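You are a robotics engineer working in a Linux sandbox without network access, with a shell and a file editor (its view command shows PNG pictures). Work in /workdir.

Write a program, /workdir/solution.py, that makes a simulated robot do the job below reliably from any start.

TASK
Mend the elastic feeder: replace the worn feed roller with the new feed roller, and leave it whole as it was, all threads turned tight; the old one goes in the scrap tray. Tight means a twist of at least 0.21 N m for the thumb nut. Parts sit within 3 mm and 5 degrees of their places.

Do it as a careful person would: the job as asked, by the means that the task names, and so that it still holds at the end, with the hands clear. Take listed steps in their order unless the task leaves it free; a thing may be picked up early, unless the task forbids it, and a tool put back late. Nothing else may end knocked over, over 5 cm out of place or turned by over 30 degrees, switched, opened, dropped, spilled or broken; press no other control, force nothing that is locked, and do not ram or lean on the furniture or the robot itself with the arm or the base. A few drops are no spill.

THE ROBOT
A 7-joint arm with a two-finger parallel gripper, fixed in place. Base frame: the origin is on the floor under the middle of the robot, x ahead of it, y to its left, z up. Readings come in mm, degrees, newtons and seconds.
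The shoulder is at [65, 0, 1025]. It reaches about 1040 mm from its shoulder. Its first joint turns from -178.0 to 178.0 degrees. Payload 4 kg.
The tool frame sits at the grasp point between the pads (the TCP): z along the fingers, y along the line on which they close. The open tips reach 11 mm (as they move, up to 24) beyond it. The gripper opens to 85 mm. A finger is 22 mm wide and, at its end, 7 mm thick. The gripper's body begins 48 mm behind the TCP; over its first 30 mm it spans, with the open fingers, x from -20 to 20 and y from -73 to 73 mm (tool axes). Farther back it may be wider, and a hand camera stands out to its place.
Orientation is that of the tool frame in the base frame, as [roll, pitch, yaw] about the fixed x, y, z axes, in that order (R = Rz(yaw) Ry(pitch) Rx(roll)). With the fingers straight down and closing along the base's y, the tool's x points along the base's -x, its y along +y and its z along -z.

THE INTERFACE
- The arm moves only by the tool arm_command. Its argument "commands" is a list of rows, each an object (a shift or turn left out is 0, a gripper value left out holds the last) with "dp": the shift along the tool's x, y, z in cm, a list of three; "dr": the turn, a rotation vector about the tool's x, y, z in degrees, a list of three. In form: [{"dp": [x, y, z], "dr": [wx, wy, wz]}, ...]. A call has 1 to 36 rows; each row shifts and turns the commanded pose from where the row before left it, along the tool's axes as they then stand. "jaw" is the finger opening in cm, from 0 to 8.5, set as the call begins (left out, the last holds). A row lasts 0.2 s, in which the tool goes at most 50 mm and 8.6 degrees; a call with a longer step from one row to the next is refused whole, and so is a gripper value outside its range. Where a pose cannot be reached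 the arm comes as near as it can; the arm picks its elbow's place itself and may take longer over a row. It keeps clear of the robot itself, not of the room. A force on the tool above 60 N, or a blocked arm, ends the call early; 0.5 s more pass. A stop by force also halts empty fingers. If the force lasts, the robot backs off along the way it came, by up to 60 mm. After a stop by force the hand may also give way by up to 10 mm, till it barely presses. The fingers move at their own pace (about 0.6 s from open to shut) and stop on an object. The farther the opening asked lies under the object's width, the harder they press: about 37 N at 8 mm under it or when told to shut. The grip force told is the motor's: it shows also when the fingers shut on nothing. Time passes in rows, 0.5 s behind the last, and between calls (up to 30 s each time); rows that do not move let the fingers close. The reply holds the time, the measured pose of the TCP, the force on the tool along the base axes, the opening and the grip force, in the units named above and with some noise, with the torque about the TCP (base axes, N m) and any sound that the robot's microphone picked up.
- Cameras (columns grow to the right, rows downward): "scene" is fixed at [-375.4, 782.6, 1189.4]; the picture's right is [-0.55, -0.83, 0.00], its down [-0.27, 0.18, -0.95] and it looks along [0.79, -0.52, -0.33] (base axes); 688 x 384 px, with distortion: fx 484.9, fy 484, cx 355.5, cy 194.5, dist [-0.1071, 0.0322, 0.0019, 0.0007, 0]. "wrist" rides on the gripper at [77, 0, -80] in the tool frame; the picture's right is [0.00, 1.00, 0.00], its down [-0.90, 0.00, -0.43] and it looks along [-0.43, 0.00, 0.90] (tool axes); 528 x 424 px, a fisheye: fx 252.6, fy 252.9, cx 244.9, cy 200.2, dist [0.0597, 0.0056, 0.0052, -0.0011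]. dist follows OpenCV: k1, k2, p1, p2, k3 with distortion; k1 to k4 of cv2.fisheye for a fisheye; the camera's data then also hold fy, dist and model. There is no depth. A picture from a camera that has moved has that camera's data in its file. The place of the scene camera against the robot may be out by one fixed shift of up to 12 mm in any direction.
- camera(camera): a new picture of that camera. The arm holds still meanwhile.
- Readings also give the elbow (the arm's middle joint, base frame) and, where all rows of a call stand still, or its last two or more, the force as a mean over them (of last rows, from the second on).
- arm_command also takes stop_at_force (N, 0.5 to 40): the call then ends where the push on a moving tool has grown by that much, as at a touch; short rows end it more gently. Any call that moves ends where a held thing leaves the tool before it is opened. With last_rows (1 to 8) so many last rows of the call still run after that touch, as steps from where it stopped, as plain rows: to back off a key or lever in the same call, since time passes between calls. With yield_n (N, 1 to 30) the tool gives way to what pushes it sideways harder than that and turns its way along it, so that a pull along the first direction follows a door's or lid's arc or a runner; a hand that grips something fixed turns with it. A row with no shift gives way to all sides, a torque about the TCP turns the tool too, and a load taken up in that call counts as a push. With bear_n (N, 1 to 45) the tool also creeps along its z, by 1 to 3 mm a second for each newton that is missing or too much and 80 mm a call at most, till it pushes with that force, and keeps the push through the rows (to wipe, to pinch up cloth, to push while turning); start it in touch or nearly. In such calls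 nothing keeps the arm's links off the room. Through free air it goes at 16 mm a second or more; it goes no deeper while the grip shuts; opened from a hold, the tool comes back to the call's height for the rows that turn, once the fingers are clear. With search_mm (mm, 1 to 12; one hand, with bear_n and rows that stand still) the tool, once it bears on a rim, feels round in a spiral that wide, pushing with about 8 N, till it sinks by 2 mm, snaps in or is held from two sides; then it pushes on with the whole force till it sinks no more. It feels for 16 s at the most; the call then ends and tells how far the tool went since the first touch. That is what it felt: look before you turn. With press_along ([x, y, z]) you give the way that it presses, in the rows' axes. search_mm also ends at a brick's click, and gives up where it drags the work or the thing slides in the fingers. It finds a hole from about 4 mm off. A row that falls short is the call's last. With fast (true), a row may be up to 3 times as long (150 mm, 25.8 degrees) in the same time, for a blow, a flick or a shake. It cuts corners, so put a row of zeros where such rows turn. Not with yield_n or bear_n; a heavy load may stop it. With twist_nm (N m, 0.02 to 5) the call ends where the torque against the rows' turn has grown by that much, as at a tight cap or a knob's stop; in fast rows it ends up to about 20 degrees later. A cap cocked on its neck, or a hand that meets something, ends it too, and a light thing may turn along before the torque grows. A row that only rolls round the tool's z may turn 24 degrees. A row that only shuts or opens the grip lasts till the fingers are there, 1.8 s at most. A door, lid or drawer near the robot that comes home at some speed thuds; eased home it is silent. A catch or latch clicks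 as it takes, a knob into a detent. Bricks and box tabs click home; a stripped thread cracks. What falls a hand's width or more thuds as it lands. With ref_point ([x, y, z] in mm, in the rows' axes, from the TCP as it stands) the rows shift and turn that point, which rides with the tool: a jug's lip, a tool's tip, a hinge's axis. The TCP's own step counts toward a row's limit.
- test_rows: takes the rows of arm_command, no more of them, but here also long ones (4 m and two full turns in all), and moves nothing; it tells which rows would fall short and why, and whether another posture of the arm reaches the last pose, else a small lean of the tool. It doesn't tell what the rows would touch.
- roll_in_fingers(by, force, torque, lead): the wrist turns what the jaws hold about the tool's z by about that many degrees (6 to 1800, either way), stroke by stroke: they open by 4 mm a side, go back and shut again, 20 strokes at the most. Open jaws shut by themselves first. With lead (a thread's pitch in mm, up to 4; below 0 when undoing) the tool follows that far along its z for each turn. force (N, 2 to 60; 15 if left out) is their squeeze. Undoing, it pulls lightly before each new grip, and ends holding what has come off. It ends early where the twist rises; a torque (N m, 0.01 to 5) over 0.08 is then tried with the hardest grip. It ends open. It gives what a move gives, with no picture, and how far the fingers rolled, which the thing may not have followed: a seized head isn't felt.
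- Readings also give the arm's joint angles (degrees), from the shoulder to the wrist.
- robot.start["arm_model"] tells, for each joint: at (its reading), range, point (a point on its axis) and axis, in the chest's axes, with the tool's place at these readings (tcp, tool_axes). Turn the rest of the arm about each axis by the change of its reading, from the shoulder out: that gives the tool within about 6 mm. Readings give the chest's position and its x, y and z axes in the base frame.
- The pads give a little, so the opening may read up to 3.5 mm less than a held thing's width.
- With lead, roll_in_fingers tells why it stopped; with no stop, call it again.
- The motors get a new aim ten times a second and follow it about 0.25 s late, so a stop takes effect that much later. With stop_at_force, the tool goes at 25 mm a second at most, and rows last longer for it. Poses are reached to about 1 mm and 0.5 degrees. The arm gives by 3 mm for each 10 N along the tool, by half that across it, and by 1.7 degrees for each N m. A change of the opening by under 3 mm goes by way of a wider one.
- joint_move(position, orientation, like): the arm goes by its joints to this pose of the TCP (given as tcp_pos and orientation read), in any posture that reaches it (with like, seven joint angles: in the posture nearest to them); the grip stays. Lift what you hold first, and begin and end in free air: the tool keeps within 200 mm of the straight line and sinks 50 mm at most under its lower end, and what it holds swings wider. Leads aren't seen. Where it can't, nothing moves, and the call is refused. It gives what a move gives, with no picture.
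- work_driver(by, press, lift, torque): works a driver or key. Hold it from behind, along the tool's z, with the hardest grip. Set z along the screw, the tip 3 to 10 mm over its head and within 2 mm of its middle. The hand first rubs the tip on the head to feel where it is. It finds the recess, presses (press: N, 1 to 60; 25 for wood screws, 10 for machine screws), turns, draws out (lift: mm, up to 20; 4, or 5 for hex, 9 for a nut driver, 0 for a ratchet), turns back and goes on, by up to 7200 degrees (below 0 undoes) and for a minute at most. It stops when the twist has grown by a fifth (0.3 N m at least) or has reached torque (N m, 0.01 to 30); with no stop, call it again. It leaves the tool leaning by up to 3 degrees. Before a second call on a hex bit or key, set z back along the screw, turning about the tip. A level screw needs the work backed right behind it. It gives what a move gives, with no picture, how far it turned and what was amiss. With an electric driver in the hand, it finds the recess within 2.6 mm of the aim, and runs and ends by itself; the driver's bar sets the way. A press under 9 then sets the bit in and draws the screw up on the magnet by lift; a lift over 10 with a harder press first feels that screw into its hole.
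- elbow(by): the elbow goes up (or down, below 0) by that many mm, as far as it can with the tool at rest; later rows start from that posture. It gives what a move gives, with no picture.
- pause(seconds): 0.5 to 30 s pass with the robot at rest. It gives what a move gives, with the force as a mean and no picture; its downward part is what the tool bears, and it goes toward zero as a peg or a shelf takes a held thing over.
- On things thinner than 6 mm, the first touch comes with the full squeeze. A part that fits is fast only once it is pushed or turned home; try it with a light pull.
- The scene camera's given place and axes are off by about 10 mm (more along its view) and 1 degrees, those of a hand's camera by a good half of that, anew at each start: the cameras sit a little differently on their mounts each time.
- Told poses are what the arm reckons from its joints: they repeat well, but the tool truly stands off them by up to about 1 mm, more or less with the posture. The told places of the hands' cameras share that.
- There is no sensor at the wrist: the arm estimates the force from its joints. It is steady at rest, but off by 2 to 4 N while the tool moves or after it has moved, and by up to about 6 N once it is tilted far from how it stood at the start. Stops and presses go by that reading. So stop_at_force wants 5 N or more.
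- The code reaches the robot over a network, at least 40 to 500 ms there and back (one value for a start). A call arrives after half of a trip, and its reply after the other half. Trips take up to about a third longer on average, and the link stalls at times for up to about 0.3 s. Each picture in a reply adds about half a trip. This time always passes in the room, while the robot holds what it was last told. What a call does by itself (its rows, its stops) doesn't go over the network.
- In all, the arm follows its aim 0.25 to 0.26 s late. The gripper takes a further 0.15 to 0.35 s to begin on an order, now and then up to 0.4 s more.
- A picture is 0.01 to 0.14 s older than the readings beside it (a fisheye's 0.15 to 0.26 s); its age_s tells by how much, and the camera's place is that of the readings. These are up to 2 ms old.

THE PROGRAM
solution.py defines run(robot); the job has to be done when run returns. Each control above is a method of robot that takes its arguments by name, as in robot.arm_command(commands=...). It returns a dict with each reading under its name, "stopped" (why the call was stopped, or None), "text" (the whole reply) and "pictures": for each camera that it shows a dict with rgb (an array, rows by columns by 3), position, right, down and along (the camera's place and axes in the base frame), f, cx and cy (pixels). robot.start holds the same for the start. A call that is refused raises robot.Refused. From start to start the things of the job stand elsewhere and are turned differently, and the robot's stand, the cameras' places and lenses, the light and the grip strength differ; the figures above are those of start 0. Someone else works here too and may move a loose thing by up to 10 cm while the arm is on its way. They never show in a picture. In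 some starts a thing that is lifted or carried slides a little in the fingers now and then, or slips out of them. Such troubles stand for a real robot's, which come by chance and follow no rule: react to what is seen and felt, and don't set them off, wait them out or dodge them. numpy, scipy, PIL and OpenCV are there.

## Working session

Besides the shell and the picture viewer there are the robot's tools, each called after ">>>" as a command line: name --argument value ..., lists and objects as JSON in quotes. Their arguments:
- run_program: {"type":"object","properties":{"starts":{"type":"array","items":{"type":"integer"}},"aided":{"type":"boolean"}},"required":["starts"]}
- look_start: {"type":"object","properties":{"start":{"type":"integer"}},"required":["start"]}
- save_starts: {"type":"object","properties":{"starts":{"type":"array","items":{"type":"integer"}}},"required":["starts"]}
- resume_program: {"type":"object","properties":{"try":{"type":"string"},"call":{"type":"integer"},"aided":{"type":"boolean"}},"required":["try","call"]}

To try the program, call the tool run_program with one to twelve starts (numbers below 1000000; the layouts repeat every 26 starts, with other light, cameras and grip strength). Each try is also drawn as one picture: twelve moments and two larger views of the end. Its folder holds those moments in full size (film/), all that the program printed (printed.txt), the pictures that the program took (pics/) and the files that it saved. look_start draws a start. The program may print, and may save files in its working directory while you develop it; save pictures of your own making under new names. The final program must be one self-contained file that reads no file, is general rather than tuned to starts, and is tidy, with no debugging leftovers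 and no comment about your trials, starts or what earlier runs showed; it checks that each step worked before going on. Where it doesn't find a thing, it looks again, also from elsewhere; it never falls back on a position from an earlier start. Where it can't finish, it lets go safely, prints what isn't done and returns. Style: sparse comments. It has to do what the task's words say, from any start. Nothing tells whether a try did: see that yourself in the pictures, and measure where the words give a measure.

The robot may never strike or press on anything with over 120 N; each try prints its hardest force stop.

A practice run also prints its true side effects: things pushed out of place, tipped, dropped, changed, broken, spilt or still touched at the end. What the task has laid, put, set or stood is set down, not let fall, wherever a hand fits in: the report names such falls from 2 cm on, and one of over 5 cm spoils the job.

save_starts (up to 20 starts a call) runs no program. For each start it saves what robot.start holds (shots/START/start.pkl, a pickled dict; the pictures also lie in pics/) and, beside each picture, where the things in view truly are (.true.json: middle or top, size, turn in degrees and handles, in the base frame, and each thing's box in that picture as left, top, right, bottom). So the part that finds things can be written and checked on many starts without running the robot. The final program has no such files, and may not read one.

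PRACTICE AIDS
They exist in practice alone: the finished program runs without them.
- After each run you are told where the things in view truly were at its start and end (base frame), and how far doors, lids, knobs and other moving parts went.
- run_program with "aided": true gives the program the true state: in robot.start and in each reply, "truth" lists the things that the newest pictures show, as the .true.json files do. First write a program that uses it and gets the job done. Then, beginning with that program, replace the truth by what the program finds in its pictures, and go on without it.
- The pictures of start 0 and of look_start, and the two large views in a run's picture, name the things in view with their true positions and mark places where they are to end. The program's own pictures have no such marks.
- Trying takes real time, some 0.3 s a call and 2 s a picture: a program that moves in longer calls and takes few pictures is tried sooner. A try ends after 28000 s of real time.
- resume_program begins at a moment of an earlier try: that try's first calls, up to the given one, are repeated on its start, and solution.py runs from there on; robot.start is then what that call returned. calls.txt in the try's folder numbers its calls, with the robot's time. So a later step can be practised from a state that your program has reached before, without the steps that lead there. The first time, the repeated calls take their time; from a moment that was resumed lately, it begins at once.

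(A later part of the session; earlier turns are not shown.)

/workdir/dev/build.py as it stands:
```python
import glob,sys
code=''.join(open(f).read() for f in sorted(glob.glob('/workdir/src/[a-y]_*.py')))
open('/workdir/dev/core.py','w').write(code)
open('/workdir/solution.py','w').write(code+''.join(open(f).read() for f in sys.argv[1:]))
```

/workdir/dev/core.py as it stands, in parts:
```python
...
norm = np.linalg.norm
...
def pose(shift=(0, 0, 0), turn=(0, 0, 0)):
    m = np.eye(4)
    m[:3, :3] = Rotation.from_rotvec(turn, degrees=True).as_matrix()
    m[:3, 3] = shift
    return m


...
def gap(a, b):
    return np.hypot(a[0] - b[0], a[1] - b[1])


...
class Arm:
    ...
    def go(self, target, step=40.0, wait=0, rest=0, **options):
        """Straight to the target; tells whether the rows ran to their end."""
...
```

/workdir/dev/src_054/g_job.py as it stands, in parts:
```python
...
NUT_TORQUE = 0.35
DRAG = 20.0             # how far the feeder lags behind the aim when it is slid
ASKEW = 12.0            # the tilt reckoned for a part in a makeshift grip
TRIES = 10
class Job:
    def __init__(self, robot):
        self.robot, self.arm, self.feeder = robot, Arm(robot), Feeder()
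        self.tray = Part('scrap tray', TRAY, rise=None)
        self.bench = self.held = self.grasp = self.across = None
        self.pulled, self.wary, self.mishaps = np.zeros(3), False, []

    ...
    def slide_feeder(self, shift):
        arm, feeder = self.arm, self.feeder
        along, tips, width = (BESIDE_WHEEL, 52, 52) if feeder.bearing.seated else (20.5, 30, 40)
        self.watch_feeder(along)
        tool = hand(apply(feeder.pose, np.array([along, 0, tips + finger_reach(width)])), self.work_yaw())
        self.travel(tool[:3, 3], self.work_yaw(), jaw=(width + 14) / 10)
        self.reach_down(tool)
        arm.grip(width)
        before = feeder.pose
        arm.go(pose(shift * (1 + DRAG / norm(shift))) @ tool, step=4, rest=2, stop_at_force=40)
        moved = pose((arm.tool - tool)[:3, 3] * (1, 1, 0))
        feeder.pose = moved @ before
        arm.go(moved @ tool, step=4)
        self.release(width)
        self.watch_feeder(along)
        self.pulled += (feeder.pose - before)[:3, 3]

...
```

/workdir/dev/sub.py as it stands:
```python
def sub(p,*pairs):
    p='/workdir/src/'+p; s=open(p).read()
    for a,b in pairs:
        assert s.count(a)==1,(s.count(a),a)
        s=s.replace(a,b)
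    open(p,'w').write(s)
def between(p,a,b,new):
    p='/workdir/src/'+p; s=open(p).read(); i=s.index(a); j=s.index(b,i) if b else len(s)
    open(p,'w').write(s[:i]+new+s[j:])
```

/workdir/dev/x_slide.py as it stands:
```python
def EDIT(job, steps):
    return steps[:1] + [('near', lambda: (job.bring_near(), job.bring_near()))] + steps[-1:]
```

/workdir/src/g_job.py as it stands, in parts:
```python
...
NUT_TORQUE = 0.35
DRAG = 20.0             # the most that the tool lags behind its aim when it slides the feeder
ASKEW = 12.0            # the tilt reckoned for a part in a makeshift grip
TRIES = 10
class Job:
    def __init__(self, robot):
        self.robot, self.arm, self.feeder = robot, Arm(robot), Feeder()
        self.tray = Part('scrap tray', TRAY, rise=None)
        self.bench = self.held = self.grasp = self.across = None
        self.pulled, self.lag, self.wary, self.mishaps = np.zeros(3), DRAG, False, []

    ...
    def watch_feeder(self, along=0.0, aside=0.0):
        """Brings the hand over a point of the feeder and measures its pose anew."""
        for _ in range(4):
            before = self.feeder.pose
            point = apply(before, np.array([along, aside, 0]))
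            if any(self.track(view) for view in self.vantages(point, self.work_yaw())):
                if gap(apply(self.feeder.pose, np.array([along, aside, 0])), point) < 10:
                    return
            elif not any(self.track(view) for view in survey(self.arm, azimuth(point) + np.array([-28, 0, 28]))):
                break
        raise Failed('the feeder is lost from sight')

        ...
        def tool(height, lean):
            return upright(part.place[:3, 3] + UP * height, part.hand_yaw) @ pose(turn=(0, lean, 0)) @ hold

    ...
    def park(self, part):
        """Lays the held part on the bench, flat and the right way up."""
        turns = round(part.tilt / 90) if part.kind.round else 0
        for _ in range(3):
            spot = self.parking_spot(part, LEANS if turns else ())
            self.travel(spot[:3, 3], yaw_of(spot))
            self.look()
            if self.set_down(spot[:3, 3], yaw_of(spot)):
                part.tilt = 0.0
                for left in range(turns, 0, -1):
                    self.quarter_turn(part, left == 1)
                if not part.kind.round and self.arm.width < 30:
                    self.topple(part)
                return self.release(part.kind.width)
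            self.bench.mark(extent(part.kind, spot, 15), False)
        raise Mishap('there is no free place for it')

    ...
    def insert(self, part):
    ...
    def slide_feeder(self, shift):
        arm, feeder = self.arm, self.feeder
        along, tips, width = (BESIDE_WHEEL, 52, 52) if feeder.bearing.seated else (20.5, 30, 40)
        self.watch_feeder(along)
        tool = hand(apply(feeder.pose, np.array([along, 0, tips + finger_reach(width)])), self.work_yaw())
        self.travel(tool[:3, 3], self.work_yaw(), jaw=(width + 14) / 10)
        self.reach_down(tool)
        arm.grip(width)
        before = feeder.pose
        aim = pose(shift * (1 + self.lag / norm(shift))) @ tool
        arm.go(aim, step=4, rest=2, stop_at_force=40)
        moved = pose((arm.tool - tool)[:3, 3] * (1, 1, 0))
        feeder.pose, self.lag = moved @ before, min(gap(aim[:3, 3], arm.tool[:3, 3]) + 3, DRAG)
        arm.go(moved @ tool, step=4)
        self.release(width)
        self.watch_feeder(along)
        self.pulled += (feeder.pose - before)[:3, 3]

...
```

```bash
cd /workdir; python - <<'E'
import sys; sys.path.insert(0,'dev')
from sub import *
sub('g_job.py',
("""DRAG = 20.0             # the most that the tool lags behind its aim when it slides the feeder
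""","""DRAG = 20.0             # how far the feeder lags behind the aim when it is slid
"""),
("self.pulled, self.lag, self.wary, self.mishaps = np.zeros(3), DRAG, False, []","self.pulled, self.wary, self.mishaps = np.zeros(3), False, []"),
("""        aim = pose(shift * (1 + self.lag / norm(shift))) @ tool
        arm.go(aim, step=4, rest=2, stop_at_force=40)
        moved = pose((arm.tool - tool)[:3, 3] * (1, 1, 0))
        feeder.pose, self.lag = moved @ before, min(gap(aim[:3, 3], arm.tool[:3, 3]) + 3, DRAG)
""","""        arm.go(pose(shift * (1 + DRAG / norm(shift))) @ tool, step=4, rest=2, stop_at_force=40)
        moved = pose((arm.tool - tool)[:3, 3] * (1, 1, 0))
        feeder.pose = moved @ before
"""),
("""        for _ in range(4):
            if norm(self.pulled) > 2:
""","""        for _ in range(3):
            if norm(self.pulled) > 2:
"""))
E
python dev/build.py dev/harness.py dev/x_slide.py
```

```text
(no output)
```

>>> run_program --starts '[5147,5149]' --aided true

```text
start 5147: the program ran to its end; ended at 162 s after 74 calls; force stops 0; side effects: none; picture: runs/067_start5147/film.png
truly, at the start (base frame, mm): elastic feeder base middle [542.0, 505.0, 754.0], turned -119.0 degrees; feed roller middle [484.0, 98.0, 719.0], turned -49.0 degrees; pinch roller middle [532.0, 488.0, 735.0], turned -119.0 degrees; bearing plate middle [542.0, 505.0, 758.0], turned -119.0 degrees; gear middle [552.0, 523.0, 768.0], turned -119.0 degrees; gear middle [532.0, 488.0, 768.0], turned -112.0 degrees; top plate middle [542.0, 505.0, 781.0], turned -119.0 degrees; hand wheel middle [552.0, 523.0, 794.0], turned -119.0 degrees; thumb nut middle [580.0, 573.0, 792.0], turned -119.0 degrees; thumb nut middle [504.0, 437.0,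 792.0], turned -119.0 degrees; worn feed roller middle [552.0, 523.0, 735.0], turned -119.0 degrees; scrap top [580.0, 260.0, 708.0], turned 96.0 degrees; scrap tray middle [580.0, 260.0, 720.0], turned 96.0 degrees
truly, at the end (base frame, mm): elastic feeder base middle [543.0, 505.0, 754.0], turned -119.0 degrees; feed roller middle [484.0, 98.0, 719.0], turned -49.0 degrees; pinch roller middle [533.0, 487.0, 735.0], turned -119.0 degrees; bearing plate middle [543.0, 505.0, 758.0], turned -119.0 degrees; gear middle [553.0, 523.0, 768.0], turned -118.0 degrees; gear middle [533.0, 487.0, 768.0], turned -113.0 degrees; top plate middle [543.0, 505.0, 781.0], turned -119.0 degrees; hand wheel middle [553.0, 522.0, 794.0], turned -119.0 degrees; thumb nut middle [581.0, 573.0, 792.0], turned -119.0 degrees; thumb nut middle [504.0, 437.0, 792.0], turned -119.0 degrees; worn feed roller middle [553.0, 522.0, 735.0], turned -119.0 degrees; scrap top [580.0, 260.0, 708.0], turned 96.0 degrees; scrap tray middle [580.0, 260.0, 720.0], turned 96.0 degrees; iron plug middle [570.0, 740.0, 725.0], turned 90.0 degrees; poly mailer middle [898.0, 480.0, 734.0], its own corners [[1022.0, 274.0, 733.0], [1040.0, 673.0, 735.0], [773.0, 687.0, 733.0], [755.0, 287.0, 733.0]], 100% lying open; banded mailer bundle middle [900.0, 480.0, 718.0], turned 86.0 degrees
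The feeder is mended.

start 5149: the program ran to its end; ended at 150 s after 75 calls; force stops 0; side effects: none; picture: runs/067_start5149/film.png
truly, at the start (base frame, mm): elastic feeder base middle [486.0, -494.0, 754.0], turned 167.0 degrees; feed roller middle [78.0, -538.0, 719.0], turned -39.0 degrees; pinch roller middle [466.0, -490.0, 735.0], turned 167.0 degrees; bearing plate middle [486.0, -494.0, 758.0], turned 167.0 degrees; top plate middle [486.0, -494.0, 781.0], turned 167.0 degrees; hand wheel middle [506.0, -499.0, 794.0], turned 167.0 degrees; thumb nut middle [562.0, -512.0, 792.0], turned 167.0 degrees; thumb nut middle [410.0, -476.0, 792.0], turned 167.0 degrees; worn feed roller middle [506.0, -499.0, 735.0], turned 167.0 degrees; scrap top [282.0, -581.0, 708.0], turned 5.0 degrees; leaflet middle [-188.0, -520.0, 837.0], turned -177.0 degrees; scrap tray middle [282.0, -581.0, 720.0], turned 5.0 degrees
truly, at the end (base frame, mm): elastic feeder base middle [485.0, -494.0, 754.0], turned 166.0 degrees; feed roller middle [78.0, -538.0, 719.0], turned -39.0 degrees; pinch roller middle [465.0, -489.0, 735.0], turned 166.0 degrees; bearing plate middle [484.0, -494.0, 758.0], turned 166.0 degrees; top plate middle [485.0, -494.0, 781.0], turned 166.0 degrees; hand wheel middle [505.0, -498.0, 794.0], turned 166.0 degrees; thumb nut middle [561.0, -512.0, 792.0], turned 166.0 degrees; thumb nut middle [409.0, -475.0, 792.0], turned 166.0 degrees; worn feed roller middle [504.0, -498.0, 735.0], turned 166.0 degrees; scrap top [282.0, -581.0, 708.0], turned 5.0 degrees; scrap tray middle [282.0, -581.0, 720.0], turned 5.0 degrees; iron plug middle [790.0, -520.0, 725.0], turned 0.0 degrees; poly mailer middle [530.0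, -848.0, 734.0], its own corners [[323.0, -972.0, 733.0], [723.0, -991.0, 735.0], [737.0, -724.0, 733.0], [337.0, -705.0, 733.0]], 100% lying open; banded mailer bundle middle [530.0, -850.0, 718.0], turned -4.0 degrees
The feeder is mended.
```

```bash
cd /workdir; for r in runs/067*; do echo $r; grep -E "(put_back|bring_near)/slide_feeder n=.*sf=40|# track" $r/dbg.txt | cut -c1-135 | awk '/track/{t=$4" "$5" "$6" "$7" "$8" "$9} /sf=40/{print "   before",t; print}END{print "   end",t}'; done; du -sh runs; df -h /workdir | tail -1
```

```text
runs/067_start5147
   before q0.72 [541.9 505.3 704. ] -119.4
 32 84 bring_near/slide_feeder n=29 sf=40 [493.6, 390.7, 778.9] [-179.8, -1.7, 61.5] F [5.0, 18.4, -2.1] w 52.0 j7 -3   
   before q0.72 [511.2 423.8 704. ] -118.3
 43 109 put_back/slide_feeder n=29 sf=40 [534.2, 480.9, 771.2] [179.9, 1.9, 61.4] F [-6.4, -19.0, 1.1] w 52.0 j7 4   
   before q0.75 [541. 493.6 704. ] -118.7
 57 134 put_back/slide_feeder n=10 sf=40 [531.4, 482.9, 774.3] [179.5, 1.5, 61.0] F [-3.5, -19.6, 1.7] w 52.0 j7 3   
   before q0.73 [543. 503. 704.] -119.0 true
 68 154 put_back/slide_feeder n=8 sf=40 [526.8, 477.7, 776.1] [179.2, 0.9, 60.2] F [4.3, -22.2, 5.1] w 52.0 j7 0   
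   end q0.72 [542.3 504.7 704. ] -119.5
runs/067_start5149
   before q0.69 [ 485. -494.6 704. ]
 32 79 bring_near/slide_feeder n=14 sf=40 [423.2, -473.9, 778.9] [179.7, -1.7, -12.9] F [19.9, -5.2, -3.2] w 51.9 j7 31   
   before q0.72 [ 459.1 -482.3 704. ]
 44 101 put_back/slide_feeder n=15 sf=40 [458.3, -492.6, 772.9] [-179.7, 2.0, -13.2] F [-17.7, 12.7, 3.1] w 51.9 j7 30   
   before q0.70 [ 479. -497.7 704. ]
 57 122 put_back/slide_feeder n=9 sf=40 [460.0, -486.8, 776.1] [179.5, 1.2, -14.2] F [-11.9, -4.6, -0.5] w 51.9 j7 28   
   before q0.69 [ 488.4 -494.2 704. ]
 68 140 put_back/slide_feeder n=8 sf=40 [451.4, -486.3, 777.3] [-179.8, -1.4, -13.8] F [20.5, 0.2, -1.5] w 51.9 j7 30   
   end q0.70 [ 484.2 -494.2 704. ]
6.1G	runs
/dev/vda        252G  8.4G   73G  11% /
```

```bash
cd /workdir; python dev/build.py; rm -rf dev/src_067; cp -r src dev/src_067; wc -l solution.py; grep -nE "open\(|pickle|dbg|truth|TODO|start [0-9]|run [0-9]" solution.py; awk 'length>135' solution.py | wc -l; sed -n 1,196p solution.py
```

```text
1745 solution.py
0
"""Replaces the worn feed roller of the elastic feeder. Lengths in mm, angles in degrees."""
from functools import partial
from itertools import chain, islice

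import cv2
import numpy as np
from scipy import ndimage
from scipy.optimize import least_squares
from scipy.spatial.transform import Rotation

UP = np.array([0.0, 0.0, 1.0])
inv = np.linalg.inv
norm = np.linalg.norm

SHOULDER = np.array([60.0, 0.0, 1025.0])
ARM_LENGTH, HAND_LENGTH = 735.0, 309.5
REACH = 705.0           # from the shoulder's axis, with the fingers straight down
DOWN = np.diag([1.0, -1.0, -1.0, 1.0])


class Failed(Exception):
    """The job cannot be finished."""


class Mishap(Exception):
    """A step went wrong and may be tried again."""


class Blocked(Mishap):
    """The hand was stopped on its way."""


class Missed(Mishap):
    """The fingers did not close on the part."""


# ---------------------------------------------------------------- poses (4 x 4)

def pose(shift=(0, 0, 0), turn=(0, 0, 0)):
    m = np.eye(4)
    m[:3, :3] = Rotation.from_rotvec(turn, degrees=True).as_matrix()
    m[:3, 3] = shift
    return m


def upright(place, yaw):
    return pose(place, (0, 0, yaw))


def apply(m, points):
    return points @ m[:3, :3].T + m[:3, 3]


def turn_of(m):
    return Rotation.from_matrix(m[:3, :3]).as_rotvec(degrees=True)


def yaw_of(m):
    return np.degrees(np.arctan2(m[1, 0], m[0, 0]))


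def raised(m, by):
    return pose(UP * by) @ m


def tilt_of(m):
    return np.degrees(np.arccos(min(1.0, abs(m[2, 2]))))


def wrap(angle, period=360):
    return (angle + period / 2) % period - period / 2


def heading(angle):
    return np.array([np.cos(np.radians(angle)), np.sin(np.radians(angle)), 0.0])


def gap(a, b):
    return np.hypot(a[0] - b[0], a[1] - b[1])


def azimuth(place):
    return np.degrees(np.arctan2(place[..., 1] - SHOULDER[1], place[..., 0] - SHOULDER[0]))


def finger_reach(opening):
    return np.interp(opening, [0, 30, 40, 52.5, 65, 85], [24.3, 23.9, 22.8, 20.8, 18.1, 11.3])


# ---------------------------------------------------------------- shapes
# An edge is an array of (point, tangent); a solid is (centre, half sizes, is it round).

def ring(radius, z, u=0.0, count=None):
    a = np.linspace(0, 2 * np.pi, count or max(20, int(radius * 2.4)), endpoint=False)
    c, s, o = np.cos(a), np.sin(a), 0 * a
    return np.stack([np.c_[u + radius * c, radius * s, o + z], np.c_[-s, c, o]], 1)


def rim(a, b, z, corner, v=0.0):
    sides = []
    for s in (-1, 1):
        sides += [[(x, v + s * b, z), (-s, 0, 0)] for x in np.linspace(corner - a, a - corner, int(a / 2))]
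        sides += [[(s * a, v + y, z), (0, s, 0)] for y in np.linspace(corner - b, b - corner, int(b / 1.5))]
    return np.array(sides, float)


def teeth(z):
    return np.concatenate([ring(21.7, z, count=48)[::2], ring(19.3, z, count=48)[1::2]])


def rod(radius, low, high, u=0.0):
    return np.array([u, 0, (low + high) / 2]), np.array([radius, radius, (high - low) / 2]), True


def block(low, high):
    return np.add(low, high) / 2, np.abs(np.subtract(high, low)) / 2, False


def hand_solids(opening):
    y, tip = opening / 2, finger_reach(opening)
    solids = [block((-22, -45, -100), (22, 45, -53))]
    for s in (-1, 1):
        solids += [block((-12.5, s * (y - 0.7), tip - 42), (12.5, s * (y + 10), tip + 1.5)),
                   block((-15, s * (y + 4), tip - 50), (15, s * (y + 24), tip - 26)),
                   block((-19, s * max(y - 8, 14), -60), (19, s * 80, tip - 43))]
    return solids


def hidden(points, eye, solids):
    """Which points lie behind one of the solids, seen from the eye."""
    ray = eye - points
    ray[np.abs(ray) < 1e-6] = 1e-6
    out = np.zeros(len(points), bool)
    for centre, half, is_round in solids:
        p = points - centre
        t0, t1 = (-half - p) / ray, (half - p) / ray
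        enter, leave = np.minimum(t0, t1).max(1), np.maximum(t0, t1).min(1)
        if is_round:
            a, b = (ray[:, :2] ** 2).sum(1), (p[:, :2] * ray[:, :2]).sum(1)
            root = np.sqrt(np.maximum(b * b - a * ((p[:, :2] ** 2).sum(1) - half[0] ** 2), 0))
            enter, leave = np.maximum(enter, (-b - root) / a), np.minimum(leave, (-b + root) / a)
        out |= np.minimum(leave, 1) > np.maximum(enter, 0) + 1e-6
    return out


def admits(bodies, tool, opening):
    """Whether the fingers can come down to this pose past the (pose, solids) given."""
    y, tip = opening / 2, finger_reach(opening)
    points = apply(tool, np.array([(x, side * (y + out), tip - 26 * (out > 12)) for x in np.linspace(-16, 16, 6)
                                   for out in (-2, 5, 12, 18, 24) for side in (-1, 1)]))
    return not any(hidden(apply(inv(m), points), UP * 1e5, solids).any() for m, solids in bodies)


class Kind:
    """A flat-topped thing, with its origin in the middle of its underside.

    top: the edges of its top face, the outline first; foot: the lower outline of its wall;
    bite: how far above its underside the finger tips hold it; pitch: the turn that leaves it alike;
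    hub: the radius and height of the boss that it stands on.
    """

    def __init__(self, size, colour, top, foot=None, bite=1.5, pitch=None, hub=(0.0, 0.0)):
        self.length, self.width, self.height = size
        self.round = self.length == self.width
        self.colour, self.top, self.foot, self.pitch = colour, top, foot, pitch
        self.hub_radius, self.hub = hub
        face = (ring(self.width / 2, 0, count=32) if self.round else top[0])[:, 0] * (1, 1, 0)
        self.corners = np.r_[face + UP * self.hub, face + UP * self.height]
        half = np.array([self.length / 2 + 1, self.width / 2 + 1, self.height / 2 - 0.6])
        self.solids = [(UP * self.height / 2, half, self.round)]
        self.bite, self.depth = bite, bite + finger_reach(self.width)

    def inverted(self):
        top = [ring(self.width / 2 - 0.2, self.height - self.hub), ring(self.hub_radius, self.height), ring(4.3, self.height)]
        return Kind((self.length, self.width, self.height), self.colour, top, ring(self.width / 2 - 0.4, 0, count=len(top[0])))


def plate(colour, post_hole):
    holes = np.concatenate([ring(post_hole if abs(u) > 50 else 4.6, 8, u) for u in (-78, -20.5, 20.5, 78)])
    return Kind((190, 52, 8), colour, [rim(95, 26, 8, 7), holes], rim(95, 26, 0, 7), 1.0, 180)


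def roller(colour):
    return Kind((40, 40, 30), colour, [ring(19.75, 30), ring(10.7, 30.6), ring(4.3, 30)], bite=17.0)


WHEEL = Kind((44, 44, 18), 'red', [ring(21.7, 18), ring(4.4, 18)], ring(21.5, 3.6, count=52), 2.0, hub=(8.8, 3.6))
NUT = Kind((30, 30, 15), 'brass', [ring(15, 14.9), ring(4.35, 14.8)], ring(14.8, 4.8, count=36), 2.0, hub=(8.0, 4.8))
GEAR = Kind((40, 40, 12), 'pale', [teeth(12), ring(4.15, 12)], pitch=15)
TOP_PLATE, BEARING_PLATE = plate('green', 4.6), plate('pale', 7.2)
NEW_ROLLER, WORN_ROLLER, PINCH_ROLLER = roller('black'), roller('brown'), roller('red')
BASE = Kind((200, 112, 16), 'green', [rim(99.9, 55.8, 15.7, 4), rim(85.3, 9.15, 16.2, 2, -43)],
            rim(99.9, 55.8, 0.8, 4), pitch=360)
TRAY = Kind((120, 100, 32), 'yellow', [rim(60, 50, 32, 9)], rim(60, 50, 0, 9), pitch=180)
SHAFTS = [rod(4, 16, 101, -20.5), rod(4, 16, 79, 20.5)] + [
    rod(r, 16, z, u) for u in (-78, 78) for r, z in ((12, 50), (7, 73), (4, 96))]
```

>>> run_program --starts '[104,131,158,185,212,239]'

```text
start 104: the program ran to its end; ended at 1218 s after 406 calls; force stops 0; side effects: none; picture: runs/068_start104/film.png
truly, at the start (base frame, mm): elastic feeder base middle [415.0, 565.0, 754.0], turned -89.0 degrees; feed roller middle [518.0, 360.0, 719.0], turned -8.0 degrees; pinch roller middle [415.0, 545.0, 735.0], turned -89.0 degrees; bearing plate middle [415.0, 565.0, 758.0], turned -89.0 degrees; gear middle [414.0, 586.0, 768.0], turned -89.0 degrees; gear middle [415.0, 545.0, 768.0], turned -81.0 degrees; top plate middle [415.0, 565.0, 781.0], turned -89.0 degrees; hand wheel middle [414.0, 586.0, 794.0], turned -89.0 degrees; thumb nut middle [413.0, 643.0, 792.0], turned -89.0 degrees; thumb nut middle [417.0, 487.0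, 792.0], turned -89.0 degrees; worn feed roller middle [414.0, 586.0, 735.0], turned -89.0 degrees; scrap top [408.0, 202.0, 708.0], turned -136.0 degrees
truly, at the end (base frame, mm): elastic feeder base middle [415.0, 565.0, 754.0], turned -91.0 degrees; feed roller middle [415.0, 585.0, 735.0], turned 21.0 degrees; pinch roller middle [415.0, 544.0, 735.0], turned -92.0 degrees; bearing plate middle [416.0, 565.0, 758.0], turned -91.0 degrees; top plate middle [416.0, 565.0, 781.0], turned -91.0 degrees; hand wheel middle [416.0, 585.0, 794.0], turned -89.0 degrees; thumb nut middle [417.0, 643.0, 792.0], turned -30.0 degrees; thumb nut middle [414.0, 487.0, 792.0], turned -57.0 degrees; worn feed roller middle [409.0, 203.0, 723.0], turned -152.0 degrees; scrap top [408.0, 202.0, 708.0], turned -136.0 degrees; iron plug middle [420.0, 740.0, 725.0], turned 90.0 degrees; poly mailer middle [748.0, 480.0, 734.0], its own corners [[872.0, 274.0, 733.0], [890.0, 673.0, 735.0], [623.0, 687.0, 733.0], [605.0, 287.0, 733.0]], 100% lying open; scrap tray middle [408.0, 202.0, 720.0], turned -136.0 degrees; banded mailer bundle middle [750.0, 480.0, 718.0], turned 86.0 degrees
The feeder is mended.

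start 131: the program ran to its end; ended at 1184 s after 399 calls; force stops 0; side effects: none; picture: runs/068_start131/film.png
truly, at the start (base frame, mm): elastic feeder base middle [486.0, -494.0, 754.0], turned 167.0 degrees; feed roller middle [78.0, -538.0, 719.0], turned -39.0 degrees; pinch roller middle [466.0, -490.0, 735.0], turned 167.0 degrees; bearing plate middle [486.0, -494.0, 758.0], turned 167.0 degrees; top plate middle [486.0, -494.0, 781.0], turned 167.0 degrees; hand wheel middle [506.0, -499.0, 794.0], turned 167.0 degrees; thumb nut middle [562.0, -512.0, 792.0], turned 167.0 degrees; thumb nut middle [410.0, -476.0, 792.0], turned 167.0 degrees; worn feed roller middle [506.0, -499.0, 735.0], turned 167.0 degrees; scrap top [282.0, -581.0, 708.0], turned 5.0 degrees
truly, at the end (base frame, mm): elastic feeder base middle [485.0, -494.0, 754.0], turned 166.0 degrees; feed roller middle [504.0, -499.0, 735.0], turned -25.0 degrees; pinch roller middle [465.0, -489.0, 735.0], turned 166.0 degrees; bearing plate middle [485.0, -494.0, 758.0], turned 166.0 degrees; top plate middle [484.0, -494.0, 781.0], turned 166.0 degrees; hand wheel middle [504.0, -499.0, 794.0], turned 166.0 degrees; thumb nut middle [560.0, -513.0, 792.0], turned -132.0 degrees; thumb nut middle [409.0, -475.0, 792.0], turned -146.0 degrees; worn feed roller middle [282.0, -580.0, 723.0], turned 107.0 degrees; scrap top [282.0, -581.0, 708.0], turned 5.0 degrees; scrap tray middle [282.0, -581.0, 720.0], turned 5.0 degrees; iron plug middle [790.0, -520.0, 725.0], turned 0.0 degrees; poly mailer middle [530.0, -848.0, 734.0], its own corners [[323.0, -972.0, 733.0], [723.0, -991.0, 735.0], [737.0, -724.0, 733.0], [337.0, -705.0, 733.0]], 100% lying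 open; banded mailer bundle middle [530.0, -850.0, 718.0], turned -4.0 degrees
The feeder is mended.

start 158: the program ran to its end; ended at 1000 s after 360 calls; force stops 0; side effects: none; picture: runs/068_start158/film.png
truly, at the start (base frame, mm): elastic feeder base middle [429.0, -402.0, 754.0], turned 151.0 degrees; feed roller middle [97.0, -411.0, 719.0], turned 179.0 degrees; pinch roller middle [412.0, -392.0, 735.0], turned 151.0 degrees; bearing plate middle [429.0, -402.0, 758.0], turned 151.0 degrees; gear middle [447.0, -412.0, 768.0], turned 151.0 degrees; gear middle [412.0, -392.0, 768.0], turned 158.0 degrees; top plate middle [429.0, -402.0, 781.0], turned 151.0 degrees; hand wheel middle [447.0, -412.0, 794.0], turned 151.0 degrees; thumb nut middle [497.0, -440.0, 792.0], turned 151.0 degrees; thumb nut middle [361.0, -364.0, 792.0], turned 151.0 degrees; worn feed roller middle [447.0, -412.0, 735.0], turned 151.0 degrees; scrap top [215.0, -455.0, 708.0], turned 100.0 degrees
truly, at the end (base frame, mm): elastic feeder base middle [429.0, -402.0, 754.0], turned 151.0 degrees; feed roller middle [447.0, -412.0, 735.0], turned 177.0 degrees; pinch roller middle [411.0, -392.0, 735.0], turned 151.0 degrees; bearing plate middle [429.0, -402.0, 758.0], turned 151.0 degrees; gear middle [411.0, -391.0, 768.0], turned 158.0 degrees; top plate middle [429.0, -401.0, 781.0], turned 151.0 degrees; hand wheel middle [448.0, -412.0, 794.0], turned 151.0 degrees; thumb nut middle [497.0, -440.0, 792.0], turned -163.0 degrees; thumb nut middle [361.0, -363.0, 792.0], turned 111.0 degrees; worn feed roller middle [216.0, -456.0, 723.0], turned 106.0 degrees; scrap top [215.0, -455.0, 708.0], turned 100.0 degrees; iron plug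 middle [690.0, -420.0, 725.0], turned 0.0 degrees; scrap tray middle [215.0, -455.0, 720.0], turned 100.0 degrees; poly mailer middle [430.0, -748.0, 734.0], its own corners [[223.0, -872.0, 733.0], [623.0, -891.0, 735.0], [637.0, -624.0, 733.0], [237.0, -605.0, 733.0]], 100% lying open; banded mailer bundle middle [430.0, -750.0, 718.0], turned -4.0 degrees
The feeder is mended.

start 185: the program ran to its end; ended at 1051 s after 382 calls; force stops 0; side effects: none; picture: runs/068_start185/film.png
truly, at the start (base frame, mm): elastic feeder base middle [369.0, 474.0, 754.0], turned 10.0 degrees; feed roller middle [443.0, 323.0, 719.0], turned 25.0 degrees; pinch roller middle [389.0, 477.0, 735.0], turned 10.0 degrees; bearing plate middle [369.0, 474.0, 758.0], turned 10.0 degrees; gear middle [349.0, 470.0, 768.0], turned 10.0 degrees; gear middle [389.0, 477.0, 768.0], turned 18.0 degrees; top plate middle [369.0, 474.0, 781.0], turned 10.0 degrees; hand wheel middle [349.0, 470.0, 794.0], turned 10.0 degrees; thumb nut middle [292.0, 460.0, 792.0], turned 10.0 degrees; thumb nut middle [446.0, 487.0, 792.0], turned 10.0 degrees; worn feed roller middle [349.0, 470.0, 735.0], turned 10.0 degrees; scrap top [595.0, 280.0, 708.0], turned -120.0 degrees; scrap tray middle [595.0, 280.0, 720.0], turned -120.0 degrees; leaflet middle [920.0, -26.0, 837.0], turned -44.0 degrees
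truly, at the end (base frame, mm): elastic feeder base middle [369.0, 474.0, 754.0], turned 10.0 degrees; feed roller middle [349.0, 470.0, 735.0], turned -6.0 degrees; pinch roller middle [389.0, 477.0, 735.0], turned 10.0 degrees; bearing plate middle [369.0, 474.0, 758.0], turned 10.0 degrees; gear middle [349.0, 470.0, 768.0], turned 9.0 degrees; gear middle [389.0, 477.0, 768.0], turned 3.0 degrees; top plate middle [368.0, 474.0, 781.0], turned 10.0 degrees; hand wheel middle [349.0, 470.0, 794.0], turned 59.0 degrees; thumb nut middle [292.0, 460.0, 792.0], turned -1.0 degrees; thumb nut middle [446.0, 487.0, 792.0], turned -4.0 degrees; worn feed roller middle [595.0, 279.0, 723.0], turned 25.0 degrees; scrap top [596.0, 280.0, 708.0], turned -120.0 degrees; iron plug middle [163.0, 643.0, 725.0], turned 135.0 degrees; poly mailer middle [578.0, 692.0, 734.0], its own corners [[812.0, 633.0, 733.0], [543.0, 929.0, 735.0], [344.0, 750.0, 733.0], [614.0, 454.0, 733.0]], 100% lying open; scrap tray middle [596.0, 280.0, 720.0], turned -120.0 degrees; banded mailer bundle middle [580.0, 693.0, 718.0], turned 131.0 degrees
hand wheel: the fingers did not close on it; trying again
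The feeder is mended.

start 212: the program ran to its end; ended at 968 s after 347 calls; force stops 0; side effects: none; picture: runs/068_start212/film.png
truly, at the start (base frame, mm): elastic feeder base middle [500.0, 381.0, 754.0], turned -26.0 degrees; feed roller middle [670.0, 276.0, 719.0], turned 15.0 degrees; pinch roller middle [518.0, 372.0, 735.0], turned -26.0 degrees; bearing plate middle [500.0, 381.0, 758.0], turned -26.0 degrees; gear middle [481.0, 390.0, 768.0], turned -26.0 degrees; gear middle [518.0, 372.0, 768.0], turned -18.0 degrees; top plate middle [500.0, 381.0, 781.0], turned -26.0 degrees; hand wheel middle [481.0, 390.0, 794.0], turned -26.0 degrees; thumb nut middle [430.0, 415.0, 792.0], turned -26.0 degrees; thumb nut middle [570.0, 347.0, 792.0], turned -26.0 degrees; worn feed roller middle [481.0, 390.0, 735.0], turned -26.0 degrees; scrap top [757.0, 177.0, 708.0], turned -45.0 degrees
truly, at the end (base frame, mm): elastic feeder base middle [500.0, 381.0, 754.0], turned -26.0 degrees; feed roller middle [481.0, 390.0, 735.0], turned 0.0 degrees; pinch roller middle [518.0, 372.0, 735.0], turned -26.0 degrees; bearing plate middle [500.0, 381.0, 758.0], turned -26.0 degrees; gear middle [481.0, 389.0, 768.0], turned -26.0 degrees; gear middle [519.0, 372.0, 768.0], turned -32.0 degrees; top plate middle [500.0, 382.0, 781.0], turned -26.0 degrees; hand wheel middle [482.0, 390.0, 794.0], turned -25.0 degrees; thumb nut middle [430.0, 415.0, 792.0], turned -57.0 degrees; thumb nut middle [570.0, 347.0, 792.0], turned -46.0 degrees; worn feed roller middle [757.0, 176.0, 723.0], turned 109.0 degrees; scrap top [757.0, 177.0, 708.0], turned -45.0 degrees; poly mailer middle [649.0, 692.0, 734.0], its own corners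 [[883.0, 633.0, 733.0], [614.0, 929.0, 735.0], [415.0, 750.0, 733.0], [685.0, 454.0, 733.0]], 100% lying open; iron plug middle [233.0, 643.0, 725.0], turned 135.0 degrees; banded mailer bundle middle [651.0, 693.0, 718.0], turned 131.0 degrees; scrap tray middle [757.0, 177.0, 720.0], turned -45.0 degrees
The feeder is mended.

start 239: the program ran to its end; ended at 1167 s after 482 calls; force stops 0; side effects: none; picture: runs/068_start239/film.png
truly, at the start (base frame, mm): elastic feeder base middle [522.0, -109.0, 754.0], turned -100.0 degrees; feed roller middle [243.0, -239.0, 719.0], turned 159.0 degrees; pinch roller middle [519.0, -129.0, 735.0], turned -100.0 degrees; bearing plate middle [522.0, -109.0, 758.0], turned -100.0 degrees; top plate middle [522.0, -109.0, 781.0], turned -100.0 degrees; hand wheel middle [526.0, -89.0, 794.0], turned -100.0 degrees; thumb nut middle [536.0, -32.0, 792.0], turned -100.0 degrees; thumb nut middle [509.0, -186.0, 792.0], turned -100.0 degrees; worn feed roller middle [526.0, -89.0, 735.0], turned -100.0 degrees; scrap top [318.0, -332.0, 708.0], turned -135.0 degrees; scrap tray middle [318.0, -332.0, 720.0], turned -135.0 degrees; leaflet middle [70.0, -521.0, 837.0], turned -132.0 degrees
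truly, at the end (base frame, mm): elastic feeder base middle [522.0, -109.0, 754.0], turned -100.0 degrees; bearing plate middle [522.0, -109.0, 758.0], turned -100.0 degrees; top plate middle [523.0, -109.0, 781.0], turned -100.0 degrees; hand wheel middle [525.0, -89.0, 794.0], turned -92.0 degrees; thumb nut middle [536.0, -32.0, 792.0], turned -158.0 degrees; thumb nut middle [509.0, -186.0, 792.0], turned 157.0 degrees; worn feed roller middle [317.0, -332.0, 723.0], turned -55.0 degrees; scrap top [318.0, -332.0, 708.0], turned -135.0 degrees; scrap tray middle [318.0, -332.0, 720.0], turned -135.0 degrees; poly mailer middle [833.0, -225.0, 734.0], its own corners [[775.0, -459.0, 733.0], [1070.0, -190.0, 735.0], [891.0, 9.0, 733.0], [596.0, -260.0, 733.0]], 100% lying open; banded mailer bundle middle [834.0, -226.0, 718.0], turned 41.0 degrees; iron plug middle [785.0, 191.0, 725.0], turned 45.0 degrees
thumb nut: it slipped from the fingers; trying again
thumb nut: it slipped from the fingers; trying again
thumb nut: it is upside down; trying again
The feeder is mended.
```

View /workdir/runs/068_start239/film.png

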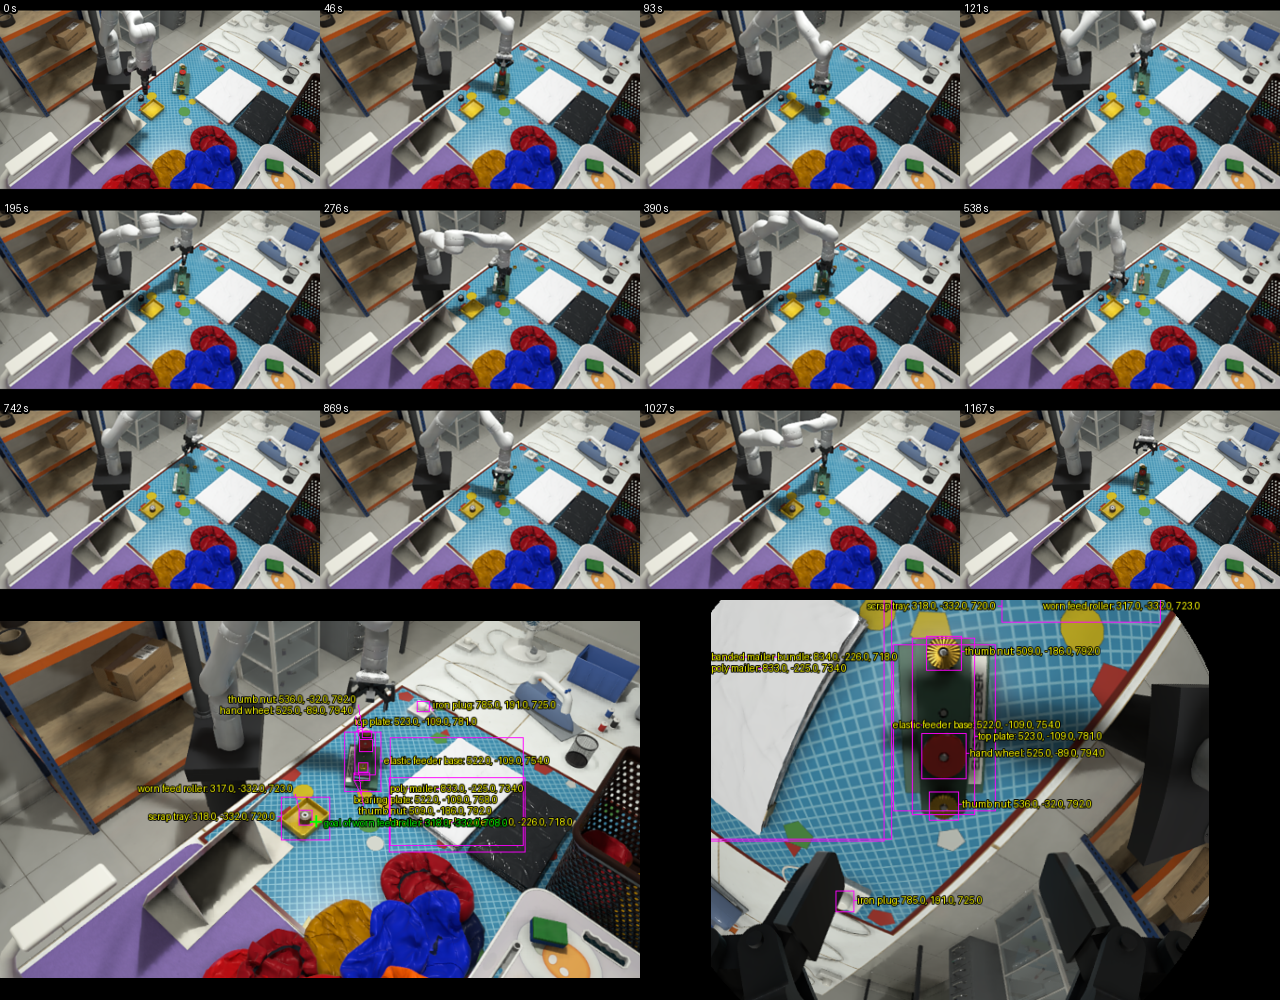

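```bash
cd /workdir; ls runs/068_start239 runs/068_start239/film; ls runs/068_start239/pics | tail -6; cat runs/068_start239/printed.txt; head -5 runs/068_start239/calls.txt
```

```text
runs/068_start239:
calls.txt
film
film.png
pics
printed.txt
solution.py

runs/068_start239/film:
00_0s.png
01_46s.png
02_93s.png
03_121s.png
04_195s.png
05_276s.png
06_390s.png
07_538s.png
08_742s.png
09_869s.png
10_1027s.png
11_1167s.png
519_wrist.json
519_wrist.png
529_wrist.json
529_wrist.png
535_wrist.json
535_wrist.png
thumb nut: it slipped from the fingers; trying again
thumb nut: it slipped from the fingers; trying again
thumb nut: it is upside down; trying again
The feeder is mended.
1 1.4 s arm_command
2 7.9 s joint_move
3 9.2 s arm_command
4 9.4 s camera
5 11.8 s joint_move
```

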